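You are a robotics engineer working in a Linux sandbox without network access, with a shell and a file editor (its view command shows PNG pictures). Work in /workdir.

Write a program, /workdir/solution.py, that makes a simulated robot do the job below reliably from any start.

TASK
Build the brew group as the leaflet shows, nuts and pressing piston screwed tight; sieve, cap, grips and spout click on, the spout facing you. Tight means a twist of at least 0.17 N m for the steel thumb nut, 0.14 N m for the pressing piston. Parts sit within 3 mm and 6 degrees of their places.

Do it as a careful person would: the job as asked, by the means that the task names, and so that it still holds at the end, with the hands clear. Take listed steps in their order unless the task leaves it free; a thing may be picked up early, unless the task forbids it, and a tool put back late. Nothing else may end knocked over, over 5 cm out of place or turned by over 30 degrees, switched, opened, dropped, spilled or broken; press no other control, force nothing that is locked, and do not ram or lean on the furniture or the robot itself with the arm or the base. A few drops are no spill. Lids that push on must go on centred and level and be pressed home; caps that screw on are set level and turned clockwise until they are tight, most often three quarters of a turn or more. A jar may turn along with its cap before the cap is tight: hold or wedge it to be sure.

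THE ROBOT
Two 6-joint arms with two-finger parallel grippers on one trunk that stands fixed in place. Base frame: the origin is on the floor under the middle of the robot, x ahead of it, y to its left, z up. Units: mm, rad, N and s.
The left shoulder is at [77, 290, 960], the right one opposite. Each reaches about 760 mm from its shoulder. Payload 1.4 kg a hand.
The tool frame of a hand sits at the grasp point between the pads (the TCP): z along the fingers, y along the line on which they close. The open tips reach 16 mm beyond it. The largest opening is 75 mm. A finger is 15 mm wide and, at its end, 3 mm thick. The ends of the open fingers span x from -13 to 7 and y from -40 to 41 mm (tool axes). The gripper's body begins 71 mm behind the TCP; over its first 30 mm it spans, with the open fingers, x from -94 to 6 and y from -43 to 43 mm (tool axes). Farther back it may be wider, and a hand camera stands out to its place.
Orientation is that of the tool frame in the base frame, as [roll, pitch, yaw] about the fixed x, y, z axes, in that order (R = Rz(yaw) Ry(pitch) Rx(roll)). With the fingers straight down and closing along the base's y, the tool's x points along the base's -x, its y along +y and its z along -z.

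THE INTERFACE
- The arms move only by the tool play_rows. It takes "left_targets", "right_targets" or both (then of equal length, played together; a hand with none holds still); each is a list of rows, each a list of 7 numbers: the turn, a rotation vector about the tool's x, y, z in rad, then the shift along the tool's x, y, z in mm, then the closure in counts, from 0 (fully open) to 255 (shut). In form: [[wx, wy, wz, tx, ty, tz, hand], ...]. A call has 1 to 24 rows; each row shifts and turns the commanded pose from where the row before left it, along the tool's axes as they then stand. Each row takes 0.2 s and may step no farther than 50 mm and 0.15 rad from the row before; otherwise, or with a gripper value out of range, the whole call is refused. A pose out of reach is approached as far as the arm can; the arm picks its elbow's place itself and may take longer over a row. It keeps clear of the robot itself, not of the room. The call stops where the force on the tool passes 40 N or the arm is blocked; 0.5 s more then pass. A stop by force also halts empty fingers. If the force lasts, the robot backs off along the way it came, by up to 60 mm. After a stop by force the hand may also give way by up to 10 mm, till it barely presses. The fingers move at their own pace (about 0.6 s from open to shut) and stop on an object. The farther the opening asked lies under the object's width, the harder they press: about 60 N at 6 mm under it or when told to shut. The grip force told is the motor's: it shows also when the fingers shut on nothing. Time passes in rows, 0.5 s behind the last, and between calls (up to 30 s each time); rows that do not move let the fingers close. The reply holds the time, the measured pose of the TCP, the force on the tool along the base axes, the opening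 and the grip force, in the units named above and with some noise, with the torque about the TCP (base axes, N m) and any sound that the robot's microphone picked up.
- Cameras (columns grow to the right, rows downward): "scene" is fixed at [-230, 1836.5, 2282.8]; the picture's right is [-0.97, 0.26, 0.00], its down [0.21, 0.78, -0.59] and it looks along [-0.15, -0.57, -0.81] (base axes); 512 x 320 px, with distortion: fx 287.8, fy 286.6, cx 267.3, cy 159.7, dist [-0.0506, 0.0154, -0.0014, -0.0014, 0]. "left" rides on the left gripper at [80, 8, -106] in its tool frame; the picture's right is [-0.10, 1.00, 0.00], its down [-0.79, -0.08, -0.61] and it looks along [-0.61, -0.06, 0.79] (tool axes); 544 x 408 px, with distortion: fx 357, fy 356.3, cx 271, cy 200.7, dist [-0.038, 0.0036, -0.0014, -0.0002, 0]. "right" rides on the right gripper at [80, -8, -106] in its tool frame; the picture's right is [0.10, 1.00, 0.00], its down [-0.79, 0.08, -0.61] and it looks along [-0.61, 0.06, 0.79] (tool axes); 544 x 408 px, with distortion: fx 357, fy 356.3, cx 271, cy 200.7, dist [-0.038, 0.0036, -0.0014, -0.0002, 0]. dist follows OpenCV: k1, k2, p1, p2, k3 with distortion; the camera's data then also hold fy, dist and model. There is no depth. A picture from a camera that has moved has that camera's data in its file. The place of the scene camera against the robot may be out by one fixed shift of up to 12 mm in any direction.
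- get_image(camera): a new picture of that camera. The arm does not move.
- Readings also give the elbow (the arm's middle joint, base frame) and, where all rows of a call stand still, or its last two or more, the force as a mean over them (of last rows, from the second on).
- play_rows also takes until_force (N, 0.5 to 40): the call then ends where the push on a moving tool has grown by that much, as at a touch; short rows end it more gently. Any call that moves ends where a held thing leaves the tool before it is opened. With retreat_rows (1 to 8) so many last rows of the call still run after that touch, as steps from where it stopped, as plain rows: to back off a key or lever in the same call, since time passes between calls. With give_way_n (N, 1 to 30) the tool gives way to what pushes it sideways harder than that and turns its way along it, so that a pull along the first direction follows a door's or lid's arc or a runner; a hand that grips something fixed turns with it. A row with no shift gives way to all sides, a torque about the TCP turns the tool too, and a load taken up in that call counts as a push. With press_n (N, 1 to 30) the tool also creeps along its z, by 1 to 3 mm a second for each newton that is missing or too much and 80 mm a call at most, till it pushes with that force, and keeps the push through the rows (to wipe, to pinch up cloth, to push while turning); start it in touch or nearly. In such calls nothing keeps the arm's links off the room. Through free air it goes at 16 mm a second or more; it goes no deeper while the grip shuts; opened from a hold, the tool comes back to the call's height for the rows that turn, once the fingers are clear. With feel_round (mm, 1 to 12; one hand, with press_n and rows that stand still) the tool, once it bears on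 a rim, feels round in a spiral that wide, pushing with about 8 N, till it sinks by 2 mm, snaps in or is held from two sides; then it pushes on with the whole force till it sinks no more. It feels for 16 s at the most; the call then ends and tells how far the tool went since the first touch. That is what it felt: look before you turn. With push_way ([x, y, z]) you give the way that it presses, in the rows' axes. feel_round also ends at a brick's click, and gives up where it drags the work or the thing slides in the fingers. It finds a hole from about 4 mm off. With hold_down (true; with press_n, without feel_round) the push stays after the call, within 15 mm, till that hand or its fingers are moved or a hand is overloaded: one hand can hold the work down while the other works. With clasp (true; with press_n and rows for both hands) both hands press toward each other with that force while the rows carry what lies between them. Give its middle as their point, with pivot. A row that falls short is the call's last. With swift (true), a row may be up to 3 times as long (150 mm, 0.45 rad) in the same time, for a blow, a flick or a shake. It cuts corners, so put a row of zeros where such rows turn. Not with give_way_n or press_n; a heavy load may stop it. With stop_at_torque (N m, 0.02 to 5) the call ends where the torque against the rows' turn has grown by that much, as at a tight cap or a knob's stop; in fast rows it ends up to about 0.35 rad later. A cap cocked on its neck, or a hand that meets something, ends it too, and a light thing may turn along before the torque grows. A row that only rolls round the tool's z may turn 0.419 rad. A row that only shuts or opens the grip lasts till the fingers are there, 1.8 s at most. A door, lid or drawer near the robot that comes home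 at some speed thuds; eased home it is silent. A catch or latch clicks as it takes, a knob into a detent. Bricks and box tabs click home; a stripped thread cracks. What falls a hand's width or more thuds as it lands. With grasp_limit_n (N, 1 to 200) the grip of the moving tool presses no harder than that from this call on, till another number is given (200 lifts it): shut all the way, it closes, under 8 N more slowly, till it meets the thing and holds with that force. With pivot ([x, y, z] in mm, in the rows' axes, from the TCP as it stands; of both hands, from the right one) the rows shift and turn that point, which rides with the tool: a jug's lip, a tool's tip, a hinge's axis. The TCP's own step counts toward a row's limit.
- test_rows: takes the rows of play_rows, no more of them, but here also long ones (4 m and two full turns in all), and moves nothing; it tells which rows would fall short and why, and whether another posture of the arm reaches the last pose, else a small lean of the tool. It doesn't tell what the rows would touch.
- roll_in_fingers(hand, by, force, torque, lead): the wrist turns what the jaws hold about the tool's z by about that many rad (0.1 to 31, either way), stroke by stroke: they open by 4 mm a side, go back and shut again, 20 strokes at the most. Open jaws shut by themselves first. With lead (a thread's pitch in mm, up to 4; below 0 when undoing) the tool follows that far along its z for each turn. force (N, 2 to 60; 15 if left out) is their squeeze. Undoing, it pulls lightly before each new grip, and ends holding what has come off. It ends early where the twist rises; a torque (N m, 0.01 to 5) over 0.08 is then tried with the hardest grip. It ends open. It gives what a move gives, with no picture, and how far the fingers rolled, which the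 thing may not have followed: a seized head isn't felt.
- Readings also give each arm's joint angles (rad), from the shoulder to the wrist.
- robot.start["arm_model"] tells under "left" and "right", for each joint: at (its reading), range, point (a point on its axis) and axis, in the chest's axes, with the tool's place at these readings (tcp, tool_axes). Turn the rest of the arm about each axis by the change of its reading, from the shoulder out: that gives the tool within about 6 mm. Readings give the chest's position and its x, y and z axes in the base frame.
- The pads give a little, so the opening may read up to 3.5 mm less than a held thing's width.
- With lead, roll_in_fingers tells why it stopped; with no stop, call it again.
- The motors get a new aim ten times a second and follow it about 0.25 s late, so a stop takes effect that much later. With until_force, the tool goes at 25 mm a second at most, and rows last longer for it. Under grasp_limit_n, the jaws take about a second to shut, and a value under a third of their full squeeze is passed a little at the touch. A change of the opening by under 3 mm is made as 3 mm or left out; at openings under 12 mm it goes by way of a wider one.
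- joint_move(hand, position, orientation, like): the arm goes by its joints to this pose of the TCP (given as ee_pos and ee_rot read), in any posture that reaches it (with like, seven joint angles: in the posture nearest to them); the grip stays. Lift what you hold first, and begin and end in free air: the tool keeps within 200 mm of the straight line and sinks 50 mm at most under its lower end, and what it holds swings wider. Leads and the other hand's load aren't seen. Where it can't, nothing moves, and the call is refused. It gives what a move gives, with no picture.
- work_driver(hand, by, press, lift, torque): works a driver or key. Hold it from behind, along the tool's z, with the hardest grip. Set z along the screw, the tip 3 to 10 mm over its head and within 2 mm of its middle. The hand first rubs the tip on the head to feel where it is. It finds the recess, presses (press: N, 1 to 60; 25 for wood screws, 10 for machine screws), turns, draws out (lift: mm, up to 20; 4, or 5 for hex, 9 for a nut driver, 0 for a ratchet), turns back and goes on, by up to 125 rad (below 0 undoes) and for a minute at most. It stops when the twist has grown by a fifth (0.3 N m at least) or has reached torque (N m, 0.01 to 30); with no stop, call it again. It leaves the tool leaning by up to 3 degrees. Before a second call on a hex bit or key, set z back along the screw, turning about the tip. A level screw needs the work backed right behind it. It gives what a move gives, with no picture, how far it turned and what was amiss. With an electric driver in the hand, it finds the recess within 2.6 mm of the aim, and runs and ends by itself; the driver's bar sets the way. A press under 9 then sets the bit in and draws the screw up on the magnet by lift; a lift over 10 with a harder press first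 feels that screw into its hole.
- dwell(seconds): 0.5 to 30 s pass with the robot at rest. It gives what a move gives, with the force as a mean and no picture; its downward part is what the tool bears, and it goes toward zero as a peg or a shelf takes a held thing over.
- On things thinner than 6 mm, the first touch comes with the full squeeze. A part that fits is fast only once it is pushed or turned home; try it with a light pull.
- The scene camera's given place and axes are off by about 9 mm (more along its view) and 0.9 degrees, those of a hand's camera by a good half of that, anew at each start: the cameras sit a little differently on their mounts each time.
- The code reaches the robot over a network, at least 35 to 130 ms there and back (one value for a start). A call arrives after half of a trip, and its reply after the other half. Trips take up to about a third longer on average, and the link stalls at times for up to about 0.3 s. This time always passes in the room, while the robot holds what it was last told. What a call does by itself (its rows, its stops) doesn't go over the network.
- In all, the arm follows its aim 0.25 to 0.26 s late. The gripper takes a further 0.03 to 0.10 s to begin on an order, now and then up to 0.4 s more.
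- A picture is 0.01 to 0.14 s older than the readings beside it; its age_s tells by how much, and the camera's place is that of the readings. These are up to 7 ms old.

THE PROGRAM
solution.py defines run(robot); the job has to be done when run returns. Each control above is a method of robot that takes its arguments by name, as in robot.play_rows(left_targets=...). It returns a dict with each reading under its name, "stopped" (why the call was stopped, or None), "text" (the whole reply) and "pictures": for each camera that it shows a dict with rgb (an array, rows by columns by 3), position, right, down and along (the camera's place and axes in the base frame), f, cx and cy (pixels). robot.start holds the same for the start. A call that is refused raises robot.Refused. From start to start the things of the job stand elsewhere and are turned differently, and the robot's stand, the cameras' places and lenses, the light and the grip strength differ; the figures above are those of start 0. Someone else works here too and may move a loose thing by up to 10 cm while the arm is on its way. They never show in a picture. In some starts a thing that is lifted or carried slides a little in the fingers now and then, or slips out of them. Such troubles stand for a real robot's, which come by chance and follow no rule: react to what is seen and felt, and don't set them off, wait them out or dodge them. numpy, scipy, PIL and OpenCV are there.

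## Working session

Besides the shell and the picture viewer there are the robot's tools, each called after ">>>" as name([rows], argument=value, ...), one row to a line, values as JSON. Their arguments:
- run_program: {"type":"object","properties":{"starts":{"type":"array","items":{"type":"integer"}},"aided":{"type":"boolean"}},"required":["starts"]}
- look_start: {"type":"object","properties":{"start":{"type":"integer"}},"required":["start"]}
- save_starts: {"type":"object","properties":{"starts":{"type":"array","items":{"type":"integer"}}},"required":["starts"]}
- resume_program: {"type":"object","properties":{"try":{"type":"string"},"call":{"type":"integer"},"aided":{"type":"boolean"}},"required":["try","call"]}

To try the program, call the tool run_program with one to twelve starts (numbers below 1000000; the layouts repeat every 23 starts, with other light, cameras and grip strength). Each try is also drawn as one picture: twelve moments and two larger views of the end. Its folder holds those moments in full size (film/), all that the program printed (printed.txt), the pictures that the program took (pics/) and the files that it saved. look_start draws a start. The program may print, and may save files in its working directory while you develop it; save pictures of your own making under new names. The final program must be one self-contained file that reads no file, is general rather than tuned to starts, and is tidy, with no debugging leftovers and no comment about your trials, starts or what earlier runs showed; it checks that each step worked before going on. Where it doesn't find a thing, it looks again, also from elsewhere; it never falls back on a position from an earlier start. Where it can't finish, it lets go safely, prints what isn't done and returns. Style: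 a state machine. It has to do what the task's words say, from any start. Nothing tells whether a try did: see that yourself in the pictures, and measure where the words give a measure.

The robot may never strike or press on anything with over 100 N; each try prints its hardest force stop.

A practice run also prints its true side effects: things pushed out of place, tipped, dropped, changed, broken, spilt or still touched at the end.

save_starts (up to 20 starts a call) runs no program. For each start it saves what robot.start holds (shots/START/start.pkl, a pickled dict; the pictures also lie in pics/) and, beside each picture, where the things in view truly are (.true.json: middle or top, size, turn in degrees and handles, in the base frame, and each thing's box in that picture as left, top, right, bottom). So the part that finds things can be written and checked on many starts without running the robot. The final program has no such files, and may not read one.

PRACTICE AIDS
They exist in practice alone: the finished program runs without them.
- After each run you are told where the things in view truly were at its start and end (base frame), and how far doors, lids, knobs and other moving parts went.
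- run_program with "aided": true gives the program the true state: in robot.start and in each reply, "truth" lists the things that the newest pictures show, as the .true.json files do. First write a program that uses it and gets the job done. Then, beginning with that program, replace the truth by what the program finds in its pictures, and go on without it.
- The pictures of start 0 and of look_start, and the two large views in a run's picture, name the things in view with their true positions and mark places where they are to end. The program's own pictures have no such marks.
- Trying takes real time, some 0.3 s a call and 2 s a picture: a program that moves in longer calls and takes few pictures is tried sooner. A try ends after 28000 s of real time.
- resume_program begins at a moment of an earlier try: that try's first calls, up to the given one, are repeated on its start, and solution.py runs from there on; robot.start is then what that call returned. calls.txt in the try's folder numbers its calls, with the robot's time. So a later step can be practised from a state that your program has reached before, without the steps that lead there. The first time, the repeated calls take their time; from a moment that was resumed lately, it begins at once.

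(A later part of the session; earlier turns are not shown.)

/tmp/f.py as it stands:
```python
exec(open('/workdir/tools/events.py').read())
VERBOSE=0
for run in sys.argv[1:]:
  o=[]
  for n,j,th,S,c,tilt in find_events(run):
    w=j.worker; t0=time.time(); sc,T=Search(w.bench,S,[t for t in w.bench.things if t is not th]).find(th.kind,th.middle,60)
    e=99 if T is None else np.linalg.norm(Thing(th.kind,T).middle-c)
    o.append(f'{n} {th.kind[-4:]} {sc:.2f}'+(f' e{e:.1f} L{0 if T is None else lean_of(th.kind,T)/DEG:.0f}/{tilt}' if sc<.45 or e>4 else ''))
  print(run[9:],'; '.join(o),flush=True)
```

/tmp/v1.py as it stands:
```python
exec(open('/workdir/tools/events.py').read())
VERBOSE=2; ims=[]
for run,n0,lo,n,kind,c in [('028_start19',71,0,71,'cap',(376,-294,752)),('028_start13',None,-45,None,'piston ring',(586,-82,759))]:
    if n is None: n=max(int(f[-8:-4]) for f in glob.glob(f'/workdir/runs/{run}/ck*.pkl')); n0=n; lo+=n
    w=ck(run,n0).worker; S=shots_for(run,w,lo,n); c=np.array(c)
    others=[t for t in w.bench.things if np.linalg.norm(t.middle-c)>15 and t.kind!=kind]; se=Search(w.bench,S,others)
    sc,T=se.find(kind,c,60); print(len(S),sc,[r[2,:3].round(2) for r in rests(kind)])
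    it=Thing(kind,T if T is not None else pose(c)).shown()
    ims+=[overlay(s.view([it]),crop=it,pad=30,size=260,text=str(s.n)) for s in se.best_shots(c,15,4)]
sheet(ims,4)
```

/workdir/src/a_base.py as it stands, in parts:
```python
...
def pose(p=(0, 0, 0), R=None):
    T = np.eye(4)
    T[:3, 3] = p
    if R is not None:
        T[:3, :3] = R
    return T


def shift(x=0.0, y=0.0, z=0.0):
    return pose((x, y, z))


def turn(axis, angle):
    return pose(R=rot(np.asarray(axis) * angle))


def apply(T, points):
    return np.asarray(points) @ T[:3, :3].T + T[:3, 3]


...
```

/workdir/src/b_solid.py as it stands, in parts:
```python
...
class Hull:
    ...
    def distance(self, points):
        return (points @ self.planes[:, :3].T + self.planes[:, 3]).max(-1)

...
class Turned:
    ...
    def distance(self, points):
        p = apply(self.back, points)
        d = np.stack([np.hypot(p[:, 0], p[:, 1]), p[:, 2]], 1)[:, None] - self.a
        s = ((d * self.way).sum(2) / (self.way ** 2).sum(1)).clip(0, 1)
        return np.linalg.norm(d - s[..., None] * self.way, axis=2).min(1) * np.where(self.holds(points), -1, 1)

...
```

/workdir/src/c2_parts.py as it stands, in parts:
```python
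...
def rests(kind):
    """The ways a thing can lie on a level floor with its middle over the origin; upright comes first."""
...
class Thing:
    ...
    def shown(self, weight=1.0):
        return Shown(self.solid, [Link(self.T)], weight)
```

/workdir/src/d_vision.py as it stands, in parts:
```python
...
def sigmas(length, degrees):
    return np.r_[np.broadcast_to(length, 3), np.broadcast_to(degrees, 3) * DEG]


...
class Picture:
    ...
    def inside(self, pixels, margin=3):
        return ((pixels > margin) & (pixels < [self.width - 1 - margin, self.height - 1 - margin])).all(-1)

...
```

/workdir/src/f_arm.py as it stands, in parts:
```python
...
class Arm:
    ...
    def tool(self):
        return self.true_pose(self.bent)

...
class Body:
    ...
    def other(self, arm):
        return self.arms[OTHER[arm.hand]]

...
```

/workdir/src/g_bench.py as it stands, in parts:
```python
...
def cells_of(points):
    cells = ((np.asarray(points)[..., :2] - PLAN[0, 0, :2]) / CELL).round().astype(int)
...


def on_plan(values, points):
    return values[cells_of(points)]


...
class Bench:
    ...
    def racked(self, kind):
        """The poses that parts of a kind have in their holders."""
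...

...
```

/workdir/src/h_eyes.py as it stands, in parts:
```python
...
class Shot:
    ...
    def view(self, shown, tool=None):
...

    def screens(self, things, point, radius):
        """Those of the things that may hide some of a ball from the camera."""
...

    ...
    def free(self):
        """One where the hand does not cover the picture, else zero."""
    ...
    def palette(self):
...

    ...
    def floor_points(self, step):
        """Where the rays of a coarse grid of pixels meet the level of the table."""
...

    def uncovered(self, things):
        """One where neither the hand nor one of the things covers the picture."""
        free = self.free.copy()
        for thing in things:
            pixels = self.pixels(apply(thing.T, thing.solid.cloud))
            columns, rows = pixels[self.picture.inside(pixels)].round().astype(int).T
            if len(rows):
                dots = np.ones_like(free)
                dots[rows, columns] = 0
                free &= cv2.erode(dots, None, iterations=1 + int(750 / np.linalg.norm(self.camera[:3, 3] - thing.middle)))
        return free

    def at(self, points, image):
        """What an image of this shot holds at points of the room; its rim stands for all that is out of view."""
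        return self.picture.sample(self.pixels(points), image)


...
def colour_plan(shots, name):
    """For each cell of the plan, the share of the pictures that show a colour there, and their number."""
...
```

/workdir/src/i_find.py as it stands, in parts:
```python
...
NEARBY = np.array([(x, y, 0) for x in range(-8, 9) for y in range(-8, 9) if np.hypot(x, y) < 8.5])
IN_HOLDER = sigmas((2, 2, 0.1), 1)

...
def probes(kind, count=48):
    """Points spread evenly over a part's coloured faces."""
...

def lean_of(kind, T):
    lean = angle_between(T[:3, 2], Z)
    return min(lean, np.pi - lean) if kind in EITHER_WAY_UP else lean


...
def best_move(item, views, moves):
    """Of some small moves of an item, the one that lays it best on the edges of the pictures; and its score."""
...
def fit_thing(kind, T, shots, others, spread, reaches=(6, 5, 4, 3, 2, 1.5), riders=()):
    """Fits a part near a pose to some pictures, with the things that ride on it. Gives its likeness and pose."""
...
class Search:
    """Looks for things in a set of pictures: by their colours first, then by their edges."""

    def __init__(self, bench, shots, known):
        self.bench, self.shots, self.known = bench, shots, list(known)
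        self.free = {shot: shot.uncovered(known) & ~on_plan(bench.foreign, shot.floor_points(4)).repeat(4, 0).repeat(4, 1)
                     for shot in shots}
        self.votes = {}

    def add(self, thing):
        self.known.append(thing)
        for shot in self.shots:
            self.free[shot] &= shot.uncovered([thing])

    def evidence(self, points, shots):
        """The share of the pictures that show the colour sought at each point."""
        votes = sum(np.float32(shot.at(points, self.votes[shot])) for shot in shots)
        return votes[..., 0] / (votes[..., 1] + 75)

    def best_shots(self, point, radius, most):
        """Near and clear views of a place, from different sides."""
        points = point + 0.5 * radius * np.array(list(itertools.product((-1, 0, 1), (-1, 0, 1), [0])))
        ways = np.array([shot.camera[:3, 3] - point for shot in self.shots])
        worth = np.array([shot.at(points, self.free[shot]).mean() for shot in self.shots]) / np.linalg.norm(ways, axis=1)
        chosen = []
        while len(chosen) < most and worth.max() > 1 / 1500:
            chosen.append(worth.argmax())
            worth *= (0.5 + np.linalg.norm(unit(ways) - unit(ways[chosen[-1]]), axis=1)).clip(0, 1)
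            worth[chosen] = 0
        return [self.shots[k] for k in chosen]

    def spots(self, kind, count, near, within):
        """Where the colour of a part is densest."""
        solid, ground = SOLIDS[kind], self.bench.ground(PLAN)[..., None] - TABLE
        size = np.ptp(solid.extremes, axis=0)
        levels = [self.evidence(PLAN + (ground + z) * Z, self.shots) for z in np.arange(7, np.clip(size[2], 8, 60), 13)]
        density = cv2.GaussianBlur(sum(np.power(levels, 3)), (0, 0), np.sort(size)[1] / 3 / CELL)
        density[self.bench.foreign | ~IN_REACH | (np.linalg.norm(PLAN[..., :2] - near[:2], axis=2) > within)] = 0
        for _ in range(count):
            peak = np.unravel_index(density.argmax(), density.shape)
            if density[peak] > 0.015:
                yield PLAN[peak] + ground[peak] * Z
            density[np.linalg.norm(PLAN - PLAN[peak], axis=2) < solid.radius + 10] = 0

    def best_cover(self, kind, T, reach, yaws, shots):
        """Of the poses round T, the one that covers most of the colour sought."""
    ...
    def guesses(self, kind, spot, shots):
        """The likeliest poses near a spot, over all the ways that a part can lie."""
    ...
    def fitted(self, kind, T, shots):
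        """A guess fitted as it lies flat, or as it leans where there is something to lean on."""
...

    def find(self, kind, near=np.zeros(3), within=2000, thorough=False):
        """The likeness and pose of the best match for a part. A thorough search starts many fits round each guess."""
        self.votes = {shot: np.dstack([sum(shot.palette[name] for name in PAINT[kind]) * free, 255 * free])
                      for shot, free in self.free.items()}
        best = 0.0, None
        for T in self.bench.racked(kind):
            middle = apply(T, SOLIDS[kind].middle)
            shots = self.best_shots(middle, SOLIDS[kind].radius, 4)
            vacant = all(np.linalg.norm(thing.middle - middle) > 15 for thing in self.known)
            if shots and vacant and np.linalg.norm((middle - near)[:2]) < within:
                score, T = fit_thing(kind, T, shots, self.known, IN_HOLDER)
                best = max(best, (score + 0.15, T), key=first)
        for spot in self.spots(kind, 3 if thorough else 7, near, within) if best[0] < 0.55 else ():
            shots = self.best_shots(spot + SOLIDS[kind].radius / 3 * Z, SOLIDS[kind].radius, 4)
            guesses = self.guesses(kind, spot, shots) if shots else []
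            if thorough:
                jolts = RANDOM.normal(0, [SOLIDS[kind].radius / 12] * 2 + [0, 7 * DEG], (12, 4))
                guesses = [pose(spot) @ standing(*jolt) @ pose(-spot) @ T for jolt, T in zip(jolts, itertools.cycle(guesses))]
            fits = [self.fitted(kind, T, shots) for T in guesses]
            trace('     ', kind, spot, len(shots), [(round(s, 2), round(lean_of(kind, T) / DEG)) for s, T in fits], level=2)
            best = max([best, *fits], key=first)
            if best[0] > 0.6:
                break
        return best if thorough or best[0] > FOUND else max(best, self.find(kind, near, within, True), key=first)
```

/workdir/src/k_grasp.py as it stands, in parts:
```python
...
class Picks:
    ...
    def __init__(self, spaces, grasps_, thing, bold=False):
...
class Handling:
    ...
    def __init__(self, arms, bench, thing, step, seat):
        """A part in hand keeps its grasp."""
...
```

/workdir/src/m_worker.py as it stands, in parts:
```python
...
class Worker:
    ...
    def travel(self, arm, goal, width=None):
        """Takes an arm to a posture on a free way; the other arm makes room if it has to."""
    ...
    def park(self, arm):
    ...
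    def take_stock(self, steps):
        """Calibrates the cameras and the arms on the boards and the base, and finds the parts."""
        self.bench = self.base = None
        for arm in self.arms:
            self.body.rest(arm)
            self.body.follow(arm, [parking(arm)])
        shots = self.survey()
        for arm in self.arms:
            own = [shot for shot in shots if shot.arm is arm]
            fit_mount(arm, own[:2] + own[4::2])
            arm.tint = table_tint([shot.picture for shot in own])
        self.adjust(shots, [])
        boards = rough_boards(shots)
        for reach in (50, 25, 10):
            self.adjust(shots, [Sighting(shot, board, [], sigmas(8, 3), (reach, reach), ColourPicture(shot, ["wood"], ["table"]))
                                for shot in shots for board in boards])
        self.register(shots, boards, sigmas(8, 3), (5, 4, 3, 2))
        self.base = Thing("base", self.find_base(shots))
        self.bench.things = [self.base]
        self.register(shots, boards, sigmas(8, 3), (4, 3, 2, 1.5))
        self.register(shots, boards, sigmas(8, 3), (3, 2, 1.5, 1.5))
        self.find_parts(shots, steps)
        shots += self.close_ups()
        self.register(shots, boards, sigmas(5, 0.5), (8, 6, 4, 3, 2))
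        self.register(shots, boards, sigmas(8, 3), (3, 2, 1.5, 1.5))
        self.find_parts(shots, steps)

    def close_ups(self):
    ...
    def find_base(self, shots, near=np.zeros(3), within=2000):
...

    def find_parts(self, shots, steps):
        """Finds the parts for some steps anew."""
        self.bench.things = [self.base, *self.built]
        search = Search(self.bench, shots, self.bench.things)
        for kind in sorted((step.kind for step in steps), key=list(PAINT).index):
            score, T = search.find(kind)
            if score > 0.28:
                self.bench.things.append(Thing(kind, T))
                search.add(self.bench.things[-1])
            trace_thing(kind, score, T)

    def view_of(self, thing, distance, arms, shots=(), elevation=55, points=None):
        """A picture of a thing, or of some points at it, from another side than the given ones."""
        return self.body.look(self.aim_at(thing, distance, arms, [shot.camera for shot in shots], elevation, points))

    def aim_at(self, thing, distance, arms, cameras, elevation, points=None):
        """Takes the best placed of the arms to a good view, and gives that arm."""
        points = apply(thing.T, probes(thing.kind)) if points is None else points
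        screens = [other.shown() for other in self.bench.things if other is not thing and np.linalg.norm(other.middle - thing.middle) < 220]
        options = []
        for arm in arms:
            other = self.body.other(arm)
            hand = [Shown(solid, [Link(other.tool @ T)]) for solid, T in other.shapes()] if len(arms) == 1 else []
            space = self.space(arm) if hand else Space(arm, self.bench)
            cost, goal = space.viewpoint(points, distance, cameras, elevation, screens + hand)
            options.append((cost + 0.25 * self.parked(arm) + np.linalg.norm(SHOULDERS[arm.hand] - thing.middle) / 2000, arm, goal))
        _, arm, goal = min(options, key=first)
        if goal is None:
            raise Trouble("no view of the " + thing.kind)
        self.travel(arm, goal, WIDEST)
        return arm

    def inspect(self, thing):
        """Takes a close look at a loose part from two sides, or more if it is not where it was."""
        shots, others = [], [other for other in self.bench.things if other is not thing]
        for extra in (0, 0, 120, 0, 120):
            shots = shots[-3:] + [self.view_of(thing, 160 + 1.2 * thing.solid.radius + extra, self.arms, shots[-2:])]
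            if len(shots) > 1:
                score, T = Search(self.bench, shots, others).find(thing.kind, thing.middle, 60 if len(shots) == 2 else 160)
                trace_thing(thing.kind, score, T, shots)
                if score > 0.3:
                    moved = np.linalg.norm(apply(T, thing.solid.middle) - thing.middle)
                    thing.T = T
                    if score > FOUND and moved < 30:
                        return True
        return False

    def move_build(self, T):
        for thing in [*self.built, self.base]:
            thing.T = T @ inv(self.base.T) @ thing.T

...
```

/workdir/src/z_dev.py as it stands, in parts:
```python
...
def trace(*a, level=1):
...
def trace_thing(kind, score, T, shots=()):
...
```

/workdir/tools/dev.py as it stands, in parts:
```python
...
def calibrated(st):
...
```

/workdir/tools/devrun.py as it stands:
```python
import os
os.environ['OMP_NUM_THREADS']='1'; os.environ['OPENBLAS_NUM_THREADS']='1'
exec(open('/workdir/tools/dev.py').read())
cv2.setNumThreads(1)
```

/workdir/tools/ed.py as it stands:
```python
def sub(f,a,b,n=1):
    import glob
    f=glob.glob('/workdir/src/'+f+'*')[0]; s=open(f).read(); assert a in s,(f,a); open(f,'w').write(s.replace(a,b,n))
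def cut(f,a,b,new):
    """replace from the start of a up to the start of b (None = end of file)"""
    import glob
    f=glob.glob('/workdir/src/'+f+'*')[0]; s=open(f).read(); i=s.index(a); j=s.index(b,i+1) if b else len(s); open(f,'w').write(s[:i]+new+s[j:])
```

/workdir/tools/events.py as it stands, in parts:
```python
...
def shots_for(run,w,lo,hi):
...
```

View /workdir/pics/a.png

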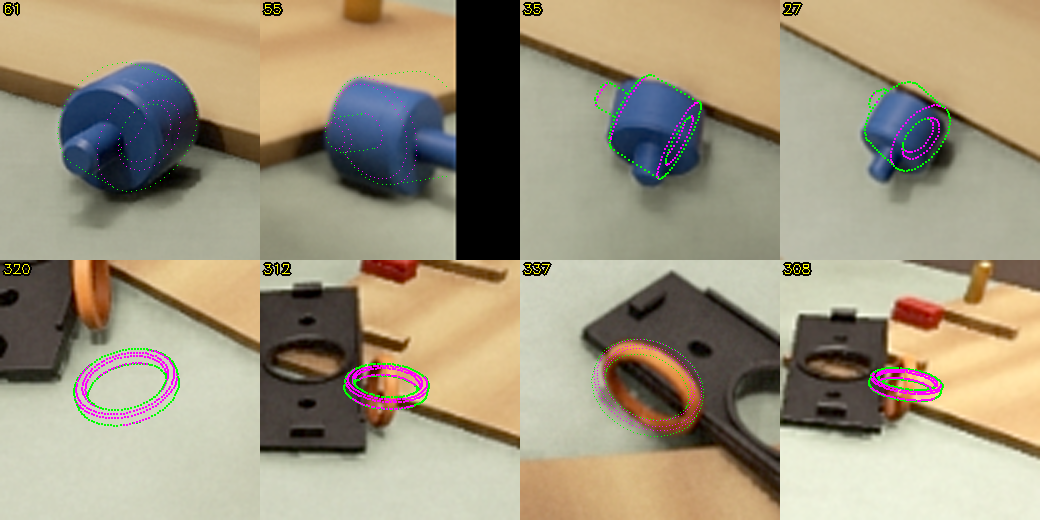

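```bash
cd /workdir; cat > /tmp/e.py <<'E'
exec(open('/workdir/tools/ed.py').read())
cut('i_','''    def __init__(self, bench, shots, known):''','    def evidence(','''    def __init__(self, bench, shots, known):
        self.bench, self.shots, self.known, self.votes = bench, shots, [], {}
        self.ours = {shot: shot.free & ~on_plan(bench.foreign, shot.floor_points(4)).repeat(4, 0).repeat(4, 1) for shot in shots}
        self.taken = {shot: np.zeros(shot.free.shape, np.uint16) for shot in shots}
        for thing in known:
            self.add(thing)

    def add(self, thing):
        """Marks where a known thing, with its colours, covers the pictures."""
        self.known.append(thing)
        for shot in self.shots:
            self.taken[shot][shot.covered_by(thing)] |= colour_bits(thing.kind)

    def seek(self, kind):
        """Notes for each pixel how much it speaks for a kind of part, and how much it tells at all."""
        for shot, ours in self.ours.items():
            colour = sum(shot.palette[name] for name in PAINT[kind]) * ours * (self.taken[shot] & colour_bits(kind) == 0)
            self.votes[shot] = np.dstack([colour, np.maximum(colour, 255 * ours * (self.taken[shot] == 0))])

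''')
sub('i_','shot.at(points, self.free[shot]).mean() for','shot.at(points, self.votes[shot])[:, 1].mean() / 255 for')
sub('i_','def lean_of(','''def colour_bits(kind):
    return sum(1 << list(COLOURS).index(name) for name in PAINT[kind])


def lean_of(''')
cut('h_','    def uncovered(','    def at(self','''    def covered_by(self, thing):
        dots, pixels = np.zeros_like(self.free), self.pixels(thing.cloud)
        columns, rows = pixels[self.picture.inside(pixels)].round().astype(int).T
        dots[rows, columns] = 1
        return cv2.dilate(dots, None, iterations=1 + int(750 / np.linalg.norm(self.camera[:3, 3] - thing.middle))) > 0

''')
cut('i_','    def spots(','        density[self.bench.foreign','''    def spots(self, kind, count, near, within, height):
        """Where the colour of a part is densest, up to a height."""
        solid, ground = SOLIDS[kind], self.bench.ground(PLAN)[..., None] - TABLE
        levels = [self.evidence(PLAN + (ground + z) * Z, self.shots) for z in np.arange(7, np.clip(height, 8, 60), 13)]
        density = cv2.GaussianBlur(sum(np.power(levels, 3)), (0, 0), np.median(solid.half) / 1.5 / CELL)
''')
cut('i_','    def find(self, kind',None,'''    def tumbled(self, kind, spot, shots):
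        """Fits from the best of many poses near a spot, for a part that may lie anyhow and on anything."""
        radius, starts = SOLIDS[kind].radius, []
        views = [shot.view(shot.screens(self.known, spot, radius)) for shot in shots]
        for k, rest in zip(range(300), itertools.cycle(rests(kind))):
            T = turn(Z, RANDOM.uniform(0, 2 * np.pi)) @ pose(R=rot(RANDOM.normal(0, 0.3, 3) * (k >= 130))) @ rest
            T = pose((spot - apply(T, probes(kind)).mean(0)) * [1, 1, 0]) @ T
            cloud = apply(T, SOLIDS[kind].extremes)
            T = shift(z=spot[2] - cloud[:, 2].min() + RANDOM.uniform(-8 * (spot[2] > TABLE), 12) * (k >= 130)) @ T
            _, T = self.best_cover(kind, T, 3 + radius / 3, [0], shots)
            score, move = best_move(Thing(kind, T).shown(), views, JOLTS if k >= 130 else NEARBY)
            starts.append((score * self.evidence(apply(T, probes(kind)) + move, shots).mean(), pose(move) @ T))
        for _, T in heapq.nlargest(6, starts, first):
            score, T = fit_thing(kind, T, shots, self.known, TUMBLED, (7, 6, 5, 4, 3, 2, 1.5))
            cloud = apply(T, SOLIDS[kind].cloud)
            height = (cloud[:, 2] - self.bench.ground(cloud)).min()
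            gaps = [thing.solid.distance(apply(inv(thing.T), cloud[::4])).min() for thing in self.known]
            yield score - 0.05 - 0.3 * (abs(min(height, *gaps)) > 4), T

    def find(self, kind, near=np.zeros(3), within=2000, hint=None):
        """The likeness and pose of the best match for a part: in its holder, near a hint, at rest, or else tumbled."""
        self.seek(kind)
        solid, best = SOLIDS[kind], (0.0, None)
        for T in self.bench.racked(kind):
            middle = apply(T, solid.middle)
            shots = self.best_shots(middle, solid.radius)
            vacant = all(np.linalg.norm(thing.middle - middle) > 15 for thing in self.known)
            if shots and vacant and np.linalg.norm((middle - near)[:2]) < within:
                score, T = fit_thing(kind, T, shots, self.known, IN_HOLDER)
                best = max(best, (score + 0.15, T), key=first)
        if hint is not None and best[0] < 0.55 and (shots := self.best_shots(apply(hint, solid.middle), solid.radius)):
            best = max(best, self.fitted(kind, hint, shots), key=first)
        for thorough, count, height, enough in ((False, 7, 2 * solid.half[2], 0.55), (True, 2, 2 * solid.radius + 12, FOUND)):
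            for spot in self.spots(kind, count, near, within, height) if best[0] < enough else ():
                if best[0] < enough + 0.05 and (shots := self.best_shots(spot + solid.radius / 3 * Z, solid.radius)):
                    fits = self.tumbled(kind, spot, shots) if thorough else [self.fitted(kind, T, shots) for T in self.guesses(kind, spot, shots)]
                    fits = list(fits); trace('     ', kind, spot, len(shots), [(round(s, 2), round(lean_of(kind, T) / DEG)) for s, T in fits], level=2)
                    best = max([best, *fits], key=first)
        return best


''')
sub('i_','def best_shots(self, point, radius, most):','def best_shots(self, point, radius, most=4):')
sub('i_','IN_HOLDER = sigmas((2, 2, 0.1), 1)','JOLTS = RANDOM.uniform(-6, 6, (400, 3))\nIN_HOLDER, TUMBLED = sigmas((2, 2, 0.1), 1), sigmas(5, 14)')
cut('m_','    def find_parts(','    def view_of','''    def find_parts(self, shots, steps):
        """Finds the parts for some steps anew. Gives those that were known before and are not found again."""
        earlier, self.bench.things = self.loose, [self.base, *self.built]
        search, lost = Search(self.bench, shots, self.bench.things), []
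        for kind in sorted((step.kind for step in steps), key=list(PAINT).index):
            known = next((thing for thing in earlier if thing.kind == kind and thing not in lost
                          and all(np.linalg.norm(thing.middle - other.middle) > 12 for other in self.loose)), None)
            score, T = search.find(kind, hint=known and known.T)
            if score > 0.28 and (score > FOUND or not known or np.linalg.norm(Thing(kind, T).middle - known.middle) < 20):
                self.bench.things.append(Thing(kind, T))
                search.add(self.bench.things[-1])
            elif known:
                lost.append(known)
            trace_thing(kind, score, T)
        return lost

''')
sub('m_','''(3, 2, 1.5, 1.5))
        self.find_parts(shots, steps)

''','''(3, 2, 1.5, 1.5))
        for thing in self.find_parts(shots, steps):
            self.bench.things.append(thing)
            if not self.inspect(thing):
                self.bench.things.remove(thing)

''')
cut('m_','    def inspect(','    def move_build','''    def inspect(self, thing):
        """Takes a close look at a loose part from two sides, or more if it is unclear or not where it was."""
        shots, others = [], [other for other in self.bench.things if other is not thing]
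        for extra, enough in ((0, None), (0, FOUND), (120, FOUND), (0, 0.36), (120, 0.33), (0, 0.3)):
            shots = shots[-3:] + [self.view_of(thing, 160 + 1.2 * thing.solid.radius + extra, self.arms, shots[-2:])]
            if enough:
                score, T = Search(self.bench, shots, others).find(thing.kind, thing.middle, 60 if len(shots) == 2 else 160, thing.T)
                trace_thing(thing.kind, score, T, shots)
                if score > 0.3:
                    moved = np.linalg.norm(apply(T, thing.solid.middle) - thing.middle)
                    thing.T = T
                    if score > enough and moved < (30 if score > FOUND else 5):
                        return True
        return False

''')
sub('m_','''        self.travel(arm, goal, WIDEST)
        return arm''','''        if len(arms) > 1 and np.linalg.norm(self.body.other(arm).tool[:3, 3] - thing.middle) < 250:
            self.park(self.body.other(arm))
        self.travel(arm, goal, WIDEST)
        return arm''')
E
python3 /tmp/e.py; grep -n "uncovered\|self.free\[" src/*.py; python3 /tmp/v1.py | cut -c1-220; python3 /tmp/f.py 028_start6 028_start11 028_start10
```

```text
   0       cap [380.0, -292.0, 740.0] 4 [(0.25, 0), (0.12, 90), (0.17, 90), (0.18, 132), (0.21, 132), (0.18, 180)]
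   0       cap [376.0, -264.0, 740.0] 4 [(0.07, 0), (0.02, 90), (-0.02, 90), (-0.03, 132), (-0.04, 132)]
   0       cap [380.0, -320.0, 740.0] 4 [(0.06, 90), (-0.05, 132), (-0.05, 132), (0.06, 90), (0.03, 180)]
   0       cap [352.0, -296.0, 740.0] 4 [(0.06, 90), (0.1, 90), (0.07, 132), (0.06, 132), (-0.12, 180)]
   0       cap [380.0, -292.0, 740.0] 4 [(0.52, 84), (0.25, 157), (0.52, 84), (0.52, 84), (0.21, 8), (0.2, 8)]
28 0.5239942569958684 [array([-0.,  0.,  1.]), array([-0.7 , -0.72,  0.  ]), array([-0.61, -0.42, -0.67]), array([ 0.,  0., -1.])]
   0       piston ring [608.0, -60.0, 740.0] 1 [(0.32, 0)]
   0       piston ring [608.0, -92.0, 740.0] 1 [(-0.01, 90), (0.01, 90), (-0.01, 90), (0.01, 90), (0.05, 68), (-0.01, 90)]
   0       piston ring [632.0, -120.0, 748.0] 1 [(0.65, 86), (0.64, 86), (0.33, 85), (0.49, 90)]
22 0.6480018931090835 [array([-0.,  0.,  1.]), array([0.93, 0.36, 0.  ])]
6 116 ston 0.58; 144  pin 0.49 e41.6 L90/0; 168  pin 0.74; 353 nder 0.65; 495 late 0.62; 524  nut 0.67; 614  nut 0.69; 730 ston 0.58; 799 nger 0.83; 814 nger 0.78
11 72 ston 0.68; 87 grip 0.62; 107 grip 0.48; 133 grip 0.36 e3.1 L95/90
10 70  pin 0.76; 122 ston 0.64; 159  pin 0.72; 326 nder 0.64; 484 late 0.69; 512  nut 0.40 e0.9 L1/0; 538  nut 0.46; 642  nut 0.00 e99.0 L0/0; 838 ston 0.54
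```

```bash
cd /workdir; cat > /tmp/v2.py <<'E'
exec(open('/workdir/tools/events.py').read())
VERBOSE=2; ims=[]
run='028_start13'; w=ck(run,340).worker; S=shots_for(run,w,302,340); c=np.array((586,-82,759)); kind='piston ring'
se=Search(w.bench,S,[t for t in w.bench.things if t.kind!=kind]); sc,T=se.find(kind); print(sc,Thing(kind,T).middle, [(t.kind,t.middle.round()) for t in w.bench.things if np.linalg.norm(t.middle-c)<120],[b.T[:2,3] for b in w.bench.boards])
for s in S:
    if s.at(c[None],s.free)[0]: print(s.n,int(np.linalg.norm(s.camera[:3,3]-c)),s.at(c[None],se.ours[s]),s.at(c[None],se.taken[s]),s.width,end='; ')
m=np.dstack([w.bench.foreign*255,(w.bench.ground(PLAN)>TABLE)*200,(w.bench.clutter>TABLE)*200]).astype(np.uint8); m[cells_of(c)]=255
cv2.imwrite('pics/a.png',cv2.resize(m[::-1,::-1],None,fx=2,fy=2,interpolation=0))
E
python3 /tmp/v2.py | cut -c1-420; tail -n +30 /tmp/drop.txt | cut -c1-110
```

```text
   0       piston ring [660.0, -140.0, 748.0] 1 [(0.64, 86), (0.64, 86), (0.26, 81), (0.15, 90)]
0.6446826857569532 [ 641.56 -125.21  768.01] [('head plate', array([ 636., -100.,  756.])), ('thumb nut', array([ 496., -137.,  755.]))] [array([490.99, 340.75]), array([ 516.39, -228.28])]
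306 762 [1] [0] 15.2; 308 794 [1] [0] 15.2; 312 653 [1] [0] 15.2; 320 399 [1] [0] 15.2; 329 411 [1] [8] 14.4; 337 351 [1] [8] 14.4; 
side frame [-0.  0.  1.] 0000
side frame [1. 0. 0.] 1111
side frame [ 0. -1.  0.] X0XX
    18 side fr [610, 357] L90: NONE 1s FAIL
head plate [-0.  0.  1.] 0000
head plate [ 0.  0. -1.] 1111
head plate [ 0. -1.  0.] X1XX
    17 head pl [678, -193] L90: NONE 3s FAIL
head plate [-1.  0.  0.] 1X11
    4 head pl [573, 52] L90: NONE 4s FAIL
thumb nut [-0.  0.  1.] 0000
thumb nut [ 0.  0. -1.] 2222
thumb nut [-0.7  0.   0.7] 0001
thumb nut [-1.  -0.3  0. ] 1111
pressing piston [-0.  0.  1.] 0000
pressing piston [-1.   0.   0.2] 1111
pressing piston [-1.   0.  -0.3] 1111
pressing piston [ 0.  0. -1.] 1122
```

```bash
cd /workdir; cat > /tmp/e.py <<'E'
exec(open('/workdir/tools/ed.py').read())
sub('i_','np.maximum(colour, 255 * ours * (self.taken[shot] == 0))','np.maximum(colour, ours * np.uint8(np.where(self.taken[shot], 50, 255)))')
sub('i_','return [self.shots[k] for k in chosen]','return [self.shots[k] for k in chosen if len(chosen) > 1]')
sub('i_','Near and clear views of a place, from different sides.','Near and clear views of a place from different sides; none unless there are two.')
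sub('i_','(True, 2, 2 * solid','(True, 3, 2 * solid')
E
python3 /tmp/e.py; python3 /tmp/v2.py | cut -c1-220 | head -9; cat > /tmp/v3.py <<'E'
exec(open('/workdir/tools/events.py').read())
VERBOSE=0
for st in map(int,sys.argv[1:]):
    arms,shots,truth,B=calibrated(st); w=Worker.__new__(Worker); w.bench=Bench(B[:2],*colour_plan(shots,'table'),[]); w.built={}; w.base=None; t0=time.time()
    w.base=Thing('base',w.find_base(shots)); w.bench.things=[w.base]; DEV.truth=truth if isinstance(truth,list) else [t for v in truth.values() for t in (v if isinstance(v,list) else [v])]; o=[]
    def trace_thing(kind,score,T):
        c=[t for t in DEV.truth if KIND.get(t['name'],t['name'])==kind]
        e,t=min(((99 if T is None else np.linalg.norm(Thing(kind,T).middle-t['centre']),t) for t in c),key=first)
        if score<.42 or e>4.5: o.append(f'{kind} {score:.2f} e{e:.0f} L{0 if T is None else lean_of(kind,T)/DEG:.0f}/{t["tilt"]}')
    w.find_parts(shots,STEPS); print(st,f'{time.time()-t0:.0f}s',o,flush=True)
E
python3 /tmp/v3.py 0 1 2 3 4 5 6 7 8 9; tail -n +47 /tmp/drop.txt | cut -c1-110
```

```text
   0       piston ring [588.0, -76.0, 740.0] 4 [(0.36, 90), (0.35, 89), (0.36, 90), (0.35, 90), (0.36, 90), (0.35, 89)]
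   0       piston ring [600.0, -104.0, 748.0] 4 [(0.0, 89), (0.0, 89), (0.25, 85), (0.01, 89), (0.01, 89), (0.34, 89)]
   0       piston ring [576.0, -48.0, 740.0] 4 [(0.19, 65), (0.16, 58), (-0.11, 63), (0.04, 8), (0.04, 28), (0.0, 30)]
0.3604099936611874 [588.02 -81.29 759.83] [('head plate', array([ 636., -100.,  756.])), ('thumb nut', array([ 496., -137.,  755.]))] [array([490.99, 340.75]), array([ 516.39, -228.28])]
306 762 [1] [0] 15.2; 308 794 [1] [0] 15.2; 312 653 [1] [0] 15.2; 320 399 [1] [0] 15.2; 329 411 [1] [8] 14.4; 337 351 [1] [8] 14.4; 
pressing piston [ 0.  0. -1.] 1122
plunger [-0.  0.  1.] 0000
plunger [1.  0.1 0. ] 1111
cap [-0.  0.  1.] 0000Traceback (most recent call last):
  File "/tmp/v3.py", line 10, in <module>
    w.find_parts(shots,STEPS); print(st,f'{time.time()-t0:.0f}s',o,flush=True)
    ~~~~~~~~~~~~^^^^^^^^^^^^^
  File "/workdir/src/m_worker.py", line 163, in find_parts
    trace_thing(kind, score, T)
    ~~~~~~~~~~~^^^^^^^^^^^^^^^^
  File "/tmp/v3.py", line 7, in trace_thing
    c=[t for t in DEV.truth if KIND.get(t['name'],t['name'])==kind]
                                        ~^^^^^^^^
TypeError: tuple indices must be integers or slices, not str
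```

```bash
cd /workdir; sed -n '/^def load_survey/,/^def why/p' tools/dev.py | cut -c1-200; sed -i "s/DEV.truth=truth if.*o=\[\]/DEV.truth=[dict(t,name=k) for k,t in truth]; o=[]/" /tmp/v3.py; (python3 /tmp/v3.py 0 1 2 3 4 5 6 7 8 9 > /tmp/v3.txt 2>&1 &); grep -v "settle\|shift\| ! " runs/028_start6/out.txt | awk '/== present locking/,/== done locking/' | cut -c1-150 | head -50
```

```text
def load_survey(run):
    L=pickle.load(open(f'/workdir/runs/{run}/S.pkl','rb')); st=pickle.load(open('/workdir/shots/0/start.pkl','rb'))
    arms={h:Arm(h,st) for h in HANDS}; shots=[]; truth={}
    for r in L:
        d=dict(r['pic']); d['rgb']=cv2.imdecode(d['rgb'],1); s=Shot(Picture(d),arms[r['hand']]); s.bent,s.width,s.tag=r['bent'],r['width'],r['tag']; shots.append(s)
        for t in r['truth'] or []: truth[KIND.get(t['name'],t['name']),tuple(np.round(np.array(t['centre'])/4))]=t
    return list(arms.values()),shots,[(k[0],t) for k,t in truth.items()]
def calibrated(st):
    arms,shots,truth=load_survey(f'014_start{st}' if st<10 else f'015_start{st}'); A,B=pickle.load(open(f'/workdir/fitm/S{st}.pkl','rb'))
    for a,(e,m,t) in zip(arms,A): a.calibrate(e); a.mount,a.tint=m,t
    for s in shots: s.locate()
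    return arms,[s for s in shots if s.tag=='s'],truth,[Thing(k,T) for k,T in zip(('parts board','fittings board','base'),B)]
def truth_thing(k,t):
    return Thing(k,standing(*t['centre'],t['yaw']*DEG)@turn(X,np.pi/2*(k=='locking pin'))@pose(-SOLIDS[k].middle))
def why(space,tool,width):
 174 == present locking pin cpu 119 wall 1017 pics 48 t 446 rss 344
 180 == insert locking pin cpu 120 wall 1043 pics 50 t 460 rss 344
 187   over 0.71 [0.0, 0.0] [2.4, 0.5, 1.7, -1.1, -0.1, -0.0]
 188   peck [2.1, 1.0, 2.0, -1.3, -0.1, 0.2]
 189   stir [0.6, 5.2, -1.8, -1.8, 0.3, 0.1]
 192   over 0.12 [-0.24, 0.14] [1.1, 3.1, 3.6, 0.1, -0.3, 0.4]
 193   peck [2.5, -0.2, -0.5, -1.4, 0.2, 0.1]
 194   stir [4.3, 2.1, -1.7, -1.7, 0.2, -0.0]
 199   over 0.61 [0.11, -0.45] [7.5, 2.7, 4.8, 0.5, 1.2, 0.5]
 200   peck [6.2, -7.0, -0.5, -1.4, 1.8, 0.9]
 201   stir [8.5, -6.0, -1.9, -1.6, 1.9, 0.9]
 204   over 0.5 [0.52, 0.28] [-6.7, 7.1, 9.5, 0.4, 0.2, 1.8]
 205   peck [2.8, 1.3, 2.2, -1.8, 0.5, -0.4]
 206   stir [0.4, 2.9, -2.1, -2.1, 1.0, -0.5]
 208   over 0.55 [-1.9, 0.1] [0.0, 5.0, 5.1, 0.2, 0.2, 0.2]
 209   peck [1.7, -0.7, -0.3, -1.8, 0.8, -0.2]
 210   stir [4.6, -1.2, -1.5, -2.4, 0.8, -0.9]
 211   over 0.14 [-0.08, -0.35] [-2.4, 4.8, 6.5, -0.2, 0.2, 1.0]
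 212   peck [1.9, -0.7, -0.8, -2.3, 0.7, -0.2]
 213   stir [1.8, 1.4, -1.1, -2.6, 0.7, -0.0]
 214 == present locking pin cpu 121 wall 1178 pics 50 t 539 rss 344
 218 == insert locking pin cpu 121 wall 1188 pics 52 t 543 rss 344
 221   over 0.15 [0.0, -0.0] [-2.9, 6.5, 7.6, -1.9, 0.7, 0.8]
 222   peck [-1.3, 2.4, 2.0, -3.8, 1.1, 0.3]
 223   stir [-2.0, 3.8, -2.3, -4.3, 1.6, -0.2]
 226   over 0.56 [0.42, 0.16] [1.5, 6.5, 6.8, -2.1, 0.6, -0.9]
 227   peck [0.9, 1.8, 0.2, -4.3, 1.4, -1.0]
 228   stir [1.8, 3.6, -0.3, -4.8, 1.4, -1.4]
 231   over 0.49 [0.72, -0.14] [2.7, 5.4, 6.2, -0.8, -0.2, -0.8]
 232   peck [-1.8, 4.6, 2.1, -2.5, 0.4, -0.0]
 233   stir [-3.1, 3.8, -1.4, -2.8, 0.8, -0.2]
 236   over 0.51 [0.64, -0.02] [-1.2, 6.1, 6.9, -0.8, -0.1, 0.1]
 237   peck [0.5, 3.3, 0.2, -2.9, 0.5, -0.6]
 238   stir [1.8, 2.8, -0.2, -3.4, 0.5, -0.9]
 241   over 0.07 [0.11, 0.42] [2.3, 7.7, 9.4, -0.6, -0.5, -0.1]
 242   peck [0.5, 1.4, 1.5, -3.3, 0.4, 0.2]
 243   stir [-0.3, -2.4, -12.2, -5.2, 1.7, -1.1]
 244   slid [-0.6, -1.2, -0.2, 0.0, -0.1, 0.8]
 244 == release locking pin cpu 122 wall 1291 pics 52 t 603 rss 344
 246 == check locking pin cpu 122 wall 1296 pics 52 t 606 rss 344
 248   misfit locking pin 0.71 [-0.1, 1.3, 0.6, 1.9, 0.4, 0.1] mine [6.1, -13.6, 26.6] true [6.1, -12.5, 28.0] tilt 2 z [760.0, 775.0]
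 248 == done locking pin cpu 122 wall 1299 pics 54 t 606 rss 344
```

```bash
cd /workdir; wc -l src/*.py; cat /tmp/v3.txt | tail -40; cat /tmp/drop.txt | tail -30
```

```text
   101 src/a_base.py
   220 src/b_solid.py
    50 src/c1_gripper.py
   151 src/c2_parts.py
    36 src/c3_steps.py
   216 src/d_vision.py
    77 src/e_kinematics.py
   298 src/f_arm.py
    60 src/g_bench.py
   203 src/h_eyes.py
   270 src/i_find.py
   136 src/j_space.py
   257 src/k_grasp.py
    52 src/l_drag.py
    37 src/l_screw.py
   524 src/m_worker.py
   202 src/n_job.py
    81 src/z_dev.py
  2971 total
0 40s []
Traceback (most recent call last):
  File "/tmp/v3.py", line 10, in <module>
    w.find_parts(shots,STEPS); print(st,f'{time.time()-t0:.0f}s',o,flush=True)
    ~~~~~~~~~~~~^^^^^^^^^^^^^
  File "/workdir/src/m_worker.py", line 163, in find_parts
    trace_thing(kind, score, T)
    ~~~~~~~~~~~^^^^^^^^^^^^^^^^
  File "/tmp/v3.py", line 8, in trace_thing
    e,t=min(((99 if T is None else np.linalg.norm(Thing(kind,T).middle-t['centre']),t) for t in c),key=first)
        ~~~^^^^^^^^^^^^^^^^^^^^^^^^^^^^^^^^^^^^^^^^^^^^^^^^^^^^^^^^^^^^^^^^^^^^^^^^^^^^^^^^^^^^^^^^^^^^^^^^^^
ValueError: min() iterable argument is empty
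spring [-0.3  1.   0. ] 0101
side frame [-0.  0.  1.] 0000
side frame [1. 0. 0.] 1111
side frame [ 0. -1.  0.] X0XX
    18 side fr [610, 357] L90: NONE 1s FAIL
head plate [-0.  0.  1.] 0000
head plate [ 0.  0. -1.] 1111
head plate [ 0. -1.  0.] X1XX
    17 head pl [678, -193] L90: NONE 3s FAIL
head plate [-1.  0.  0.] 1X11
    4 head pl [573, 52] L90: NONE 4s FAIL
thumb nut [-0.  0.  1.] 0000
thumb nut [ 0.  0. -1.] 2222
thumb nut [-0.7  0.   0.7] 0001
thumb nut [-1.  -0.3  0. ] 1111
pressing piston [-0.  0.  1.] 0000
pressing piston [-1.   0.   0.2] 1111
pressing piston [-1.   0.  -0.3] 1111
pressing piston [ 0.  0. -1.] 1122
plunger [-0.  0.  1.] 0000
plunger [1.  0.1 0. ] 1111
cap [-0.  0.  1.] 0000
cap [-0.7 -0.7  0. ] 1111
cap [-0.6 -0.4 -0.7] 2222
cap [ 0.  0. -1.] 2222
spout [-0.  0.  1.] 0100
spout [-1.   0.1  0. ] 1111
spout [1.  0.1 0. ] 1101
spout [ 0.  0. -1.] 2222
spout [-0.7  0.1 -0.7] 22X2
```

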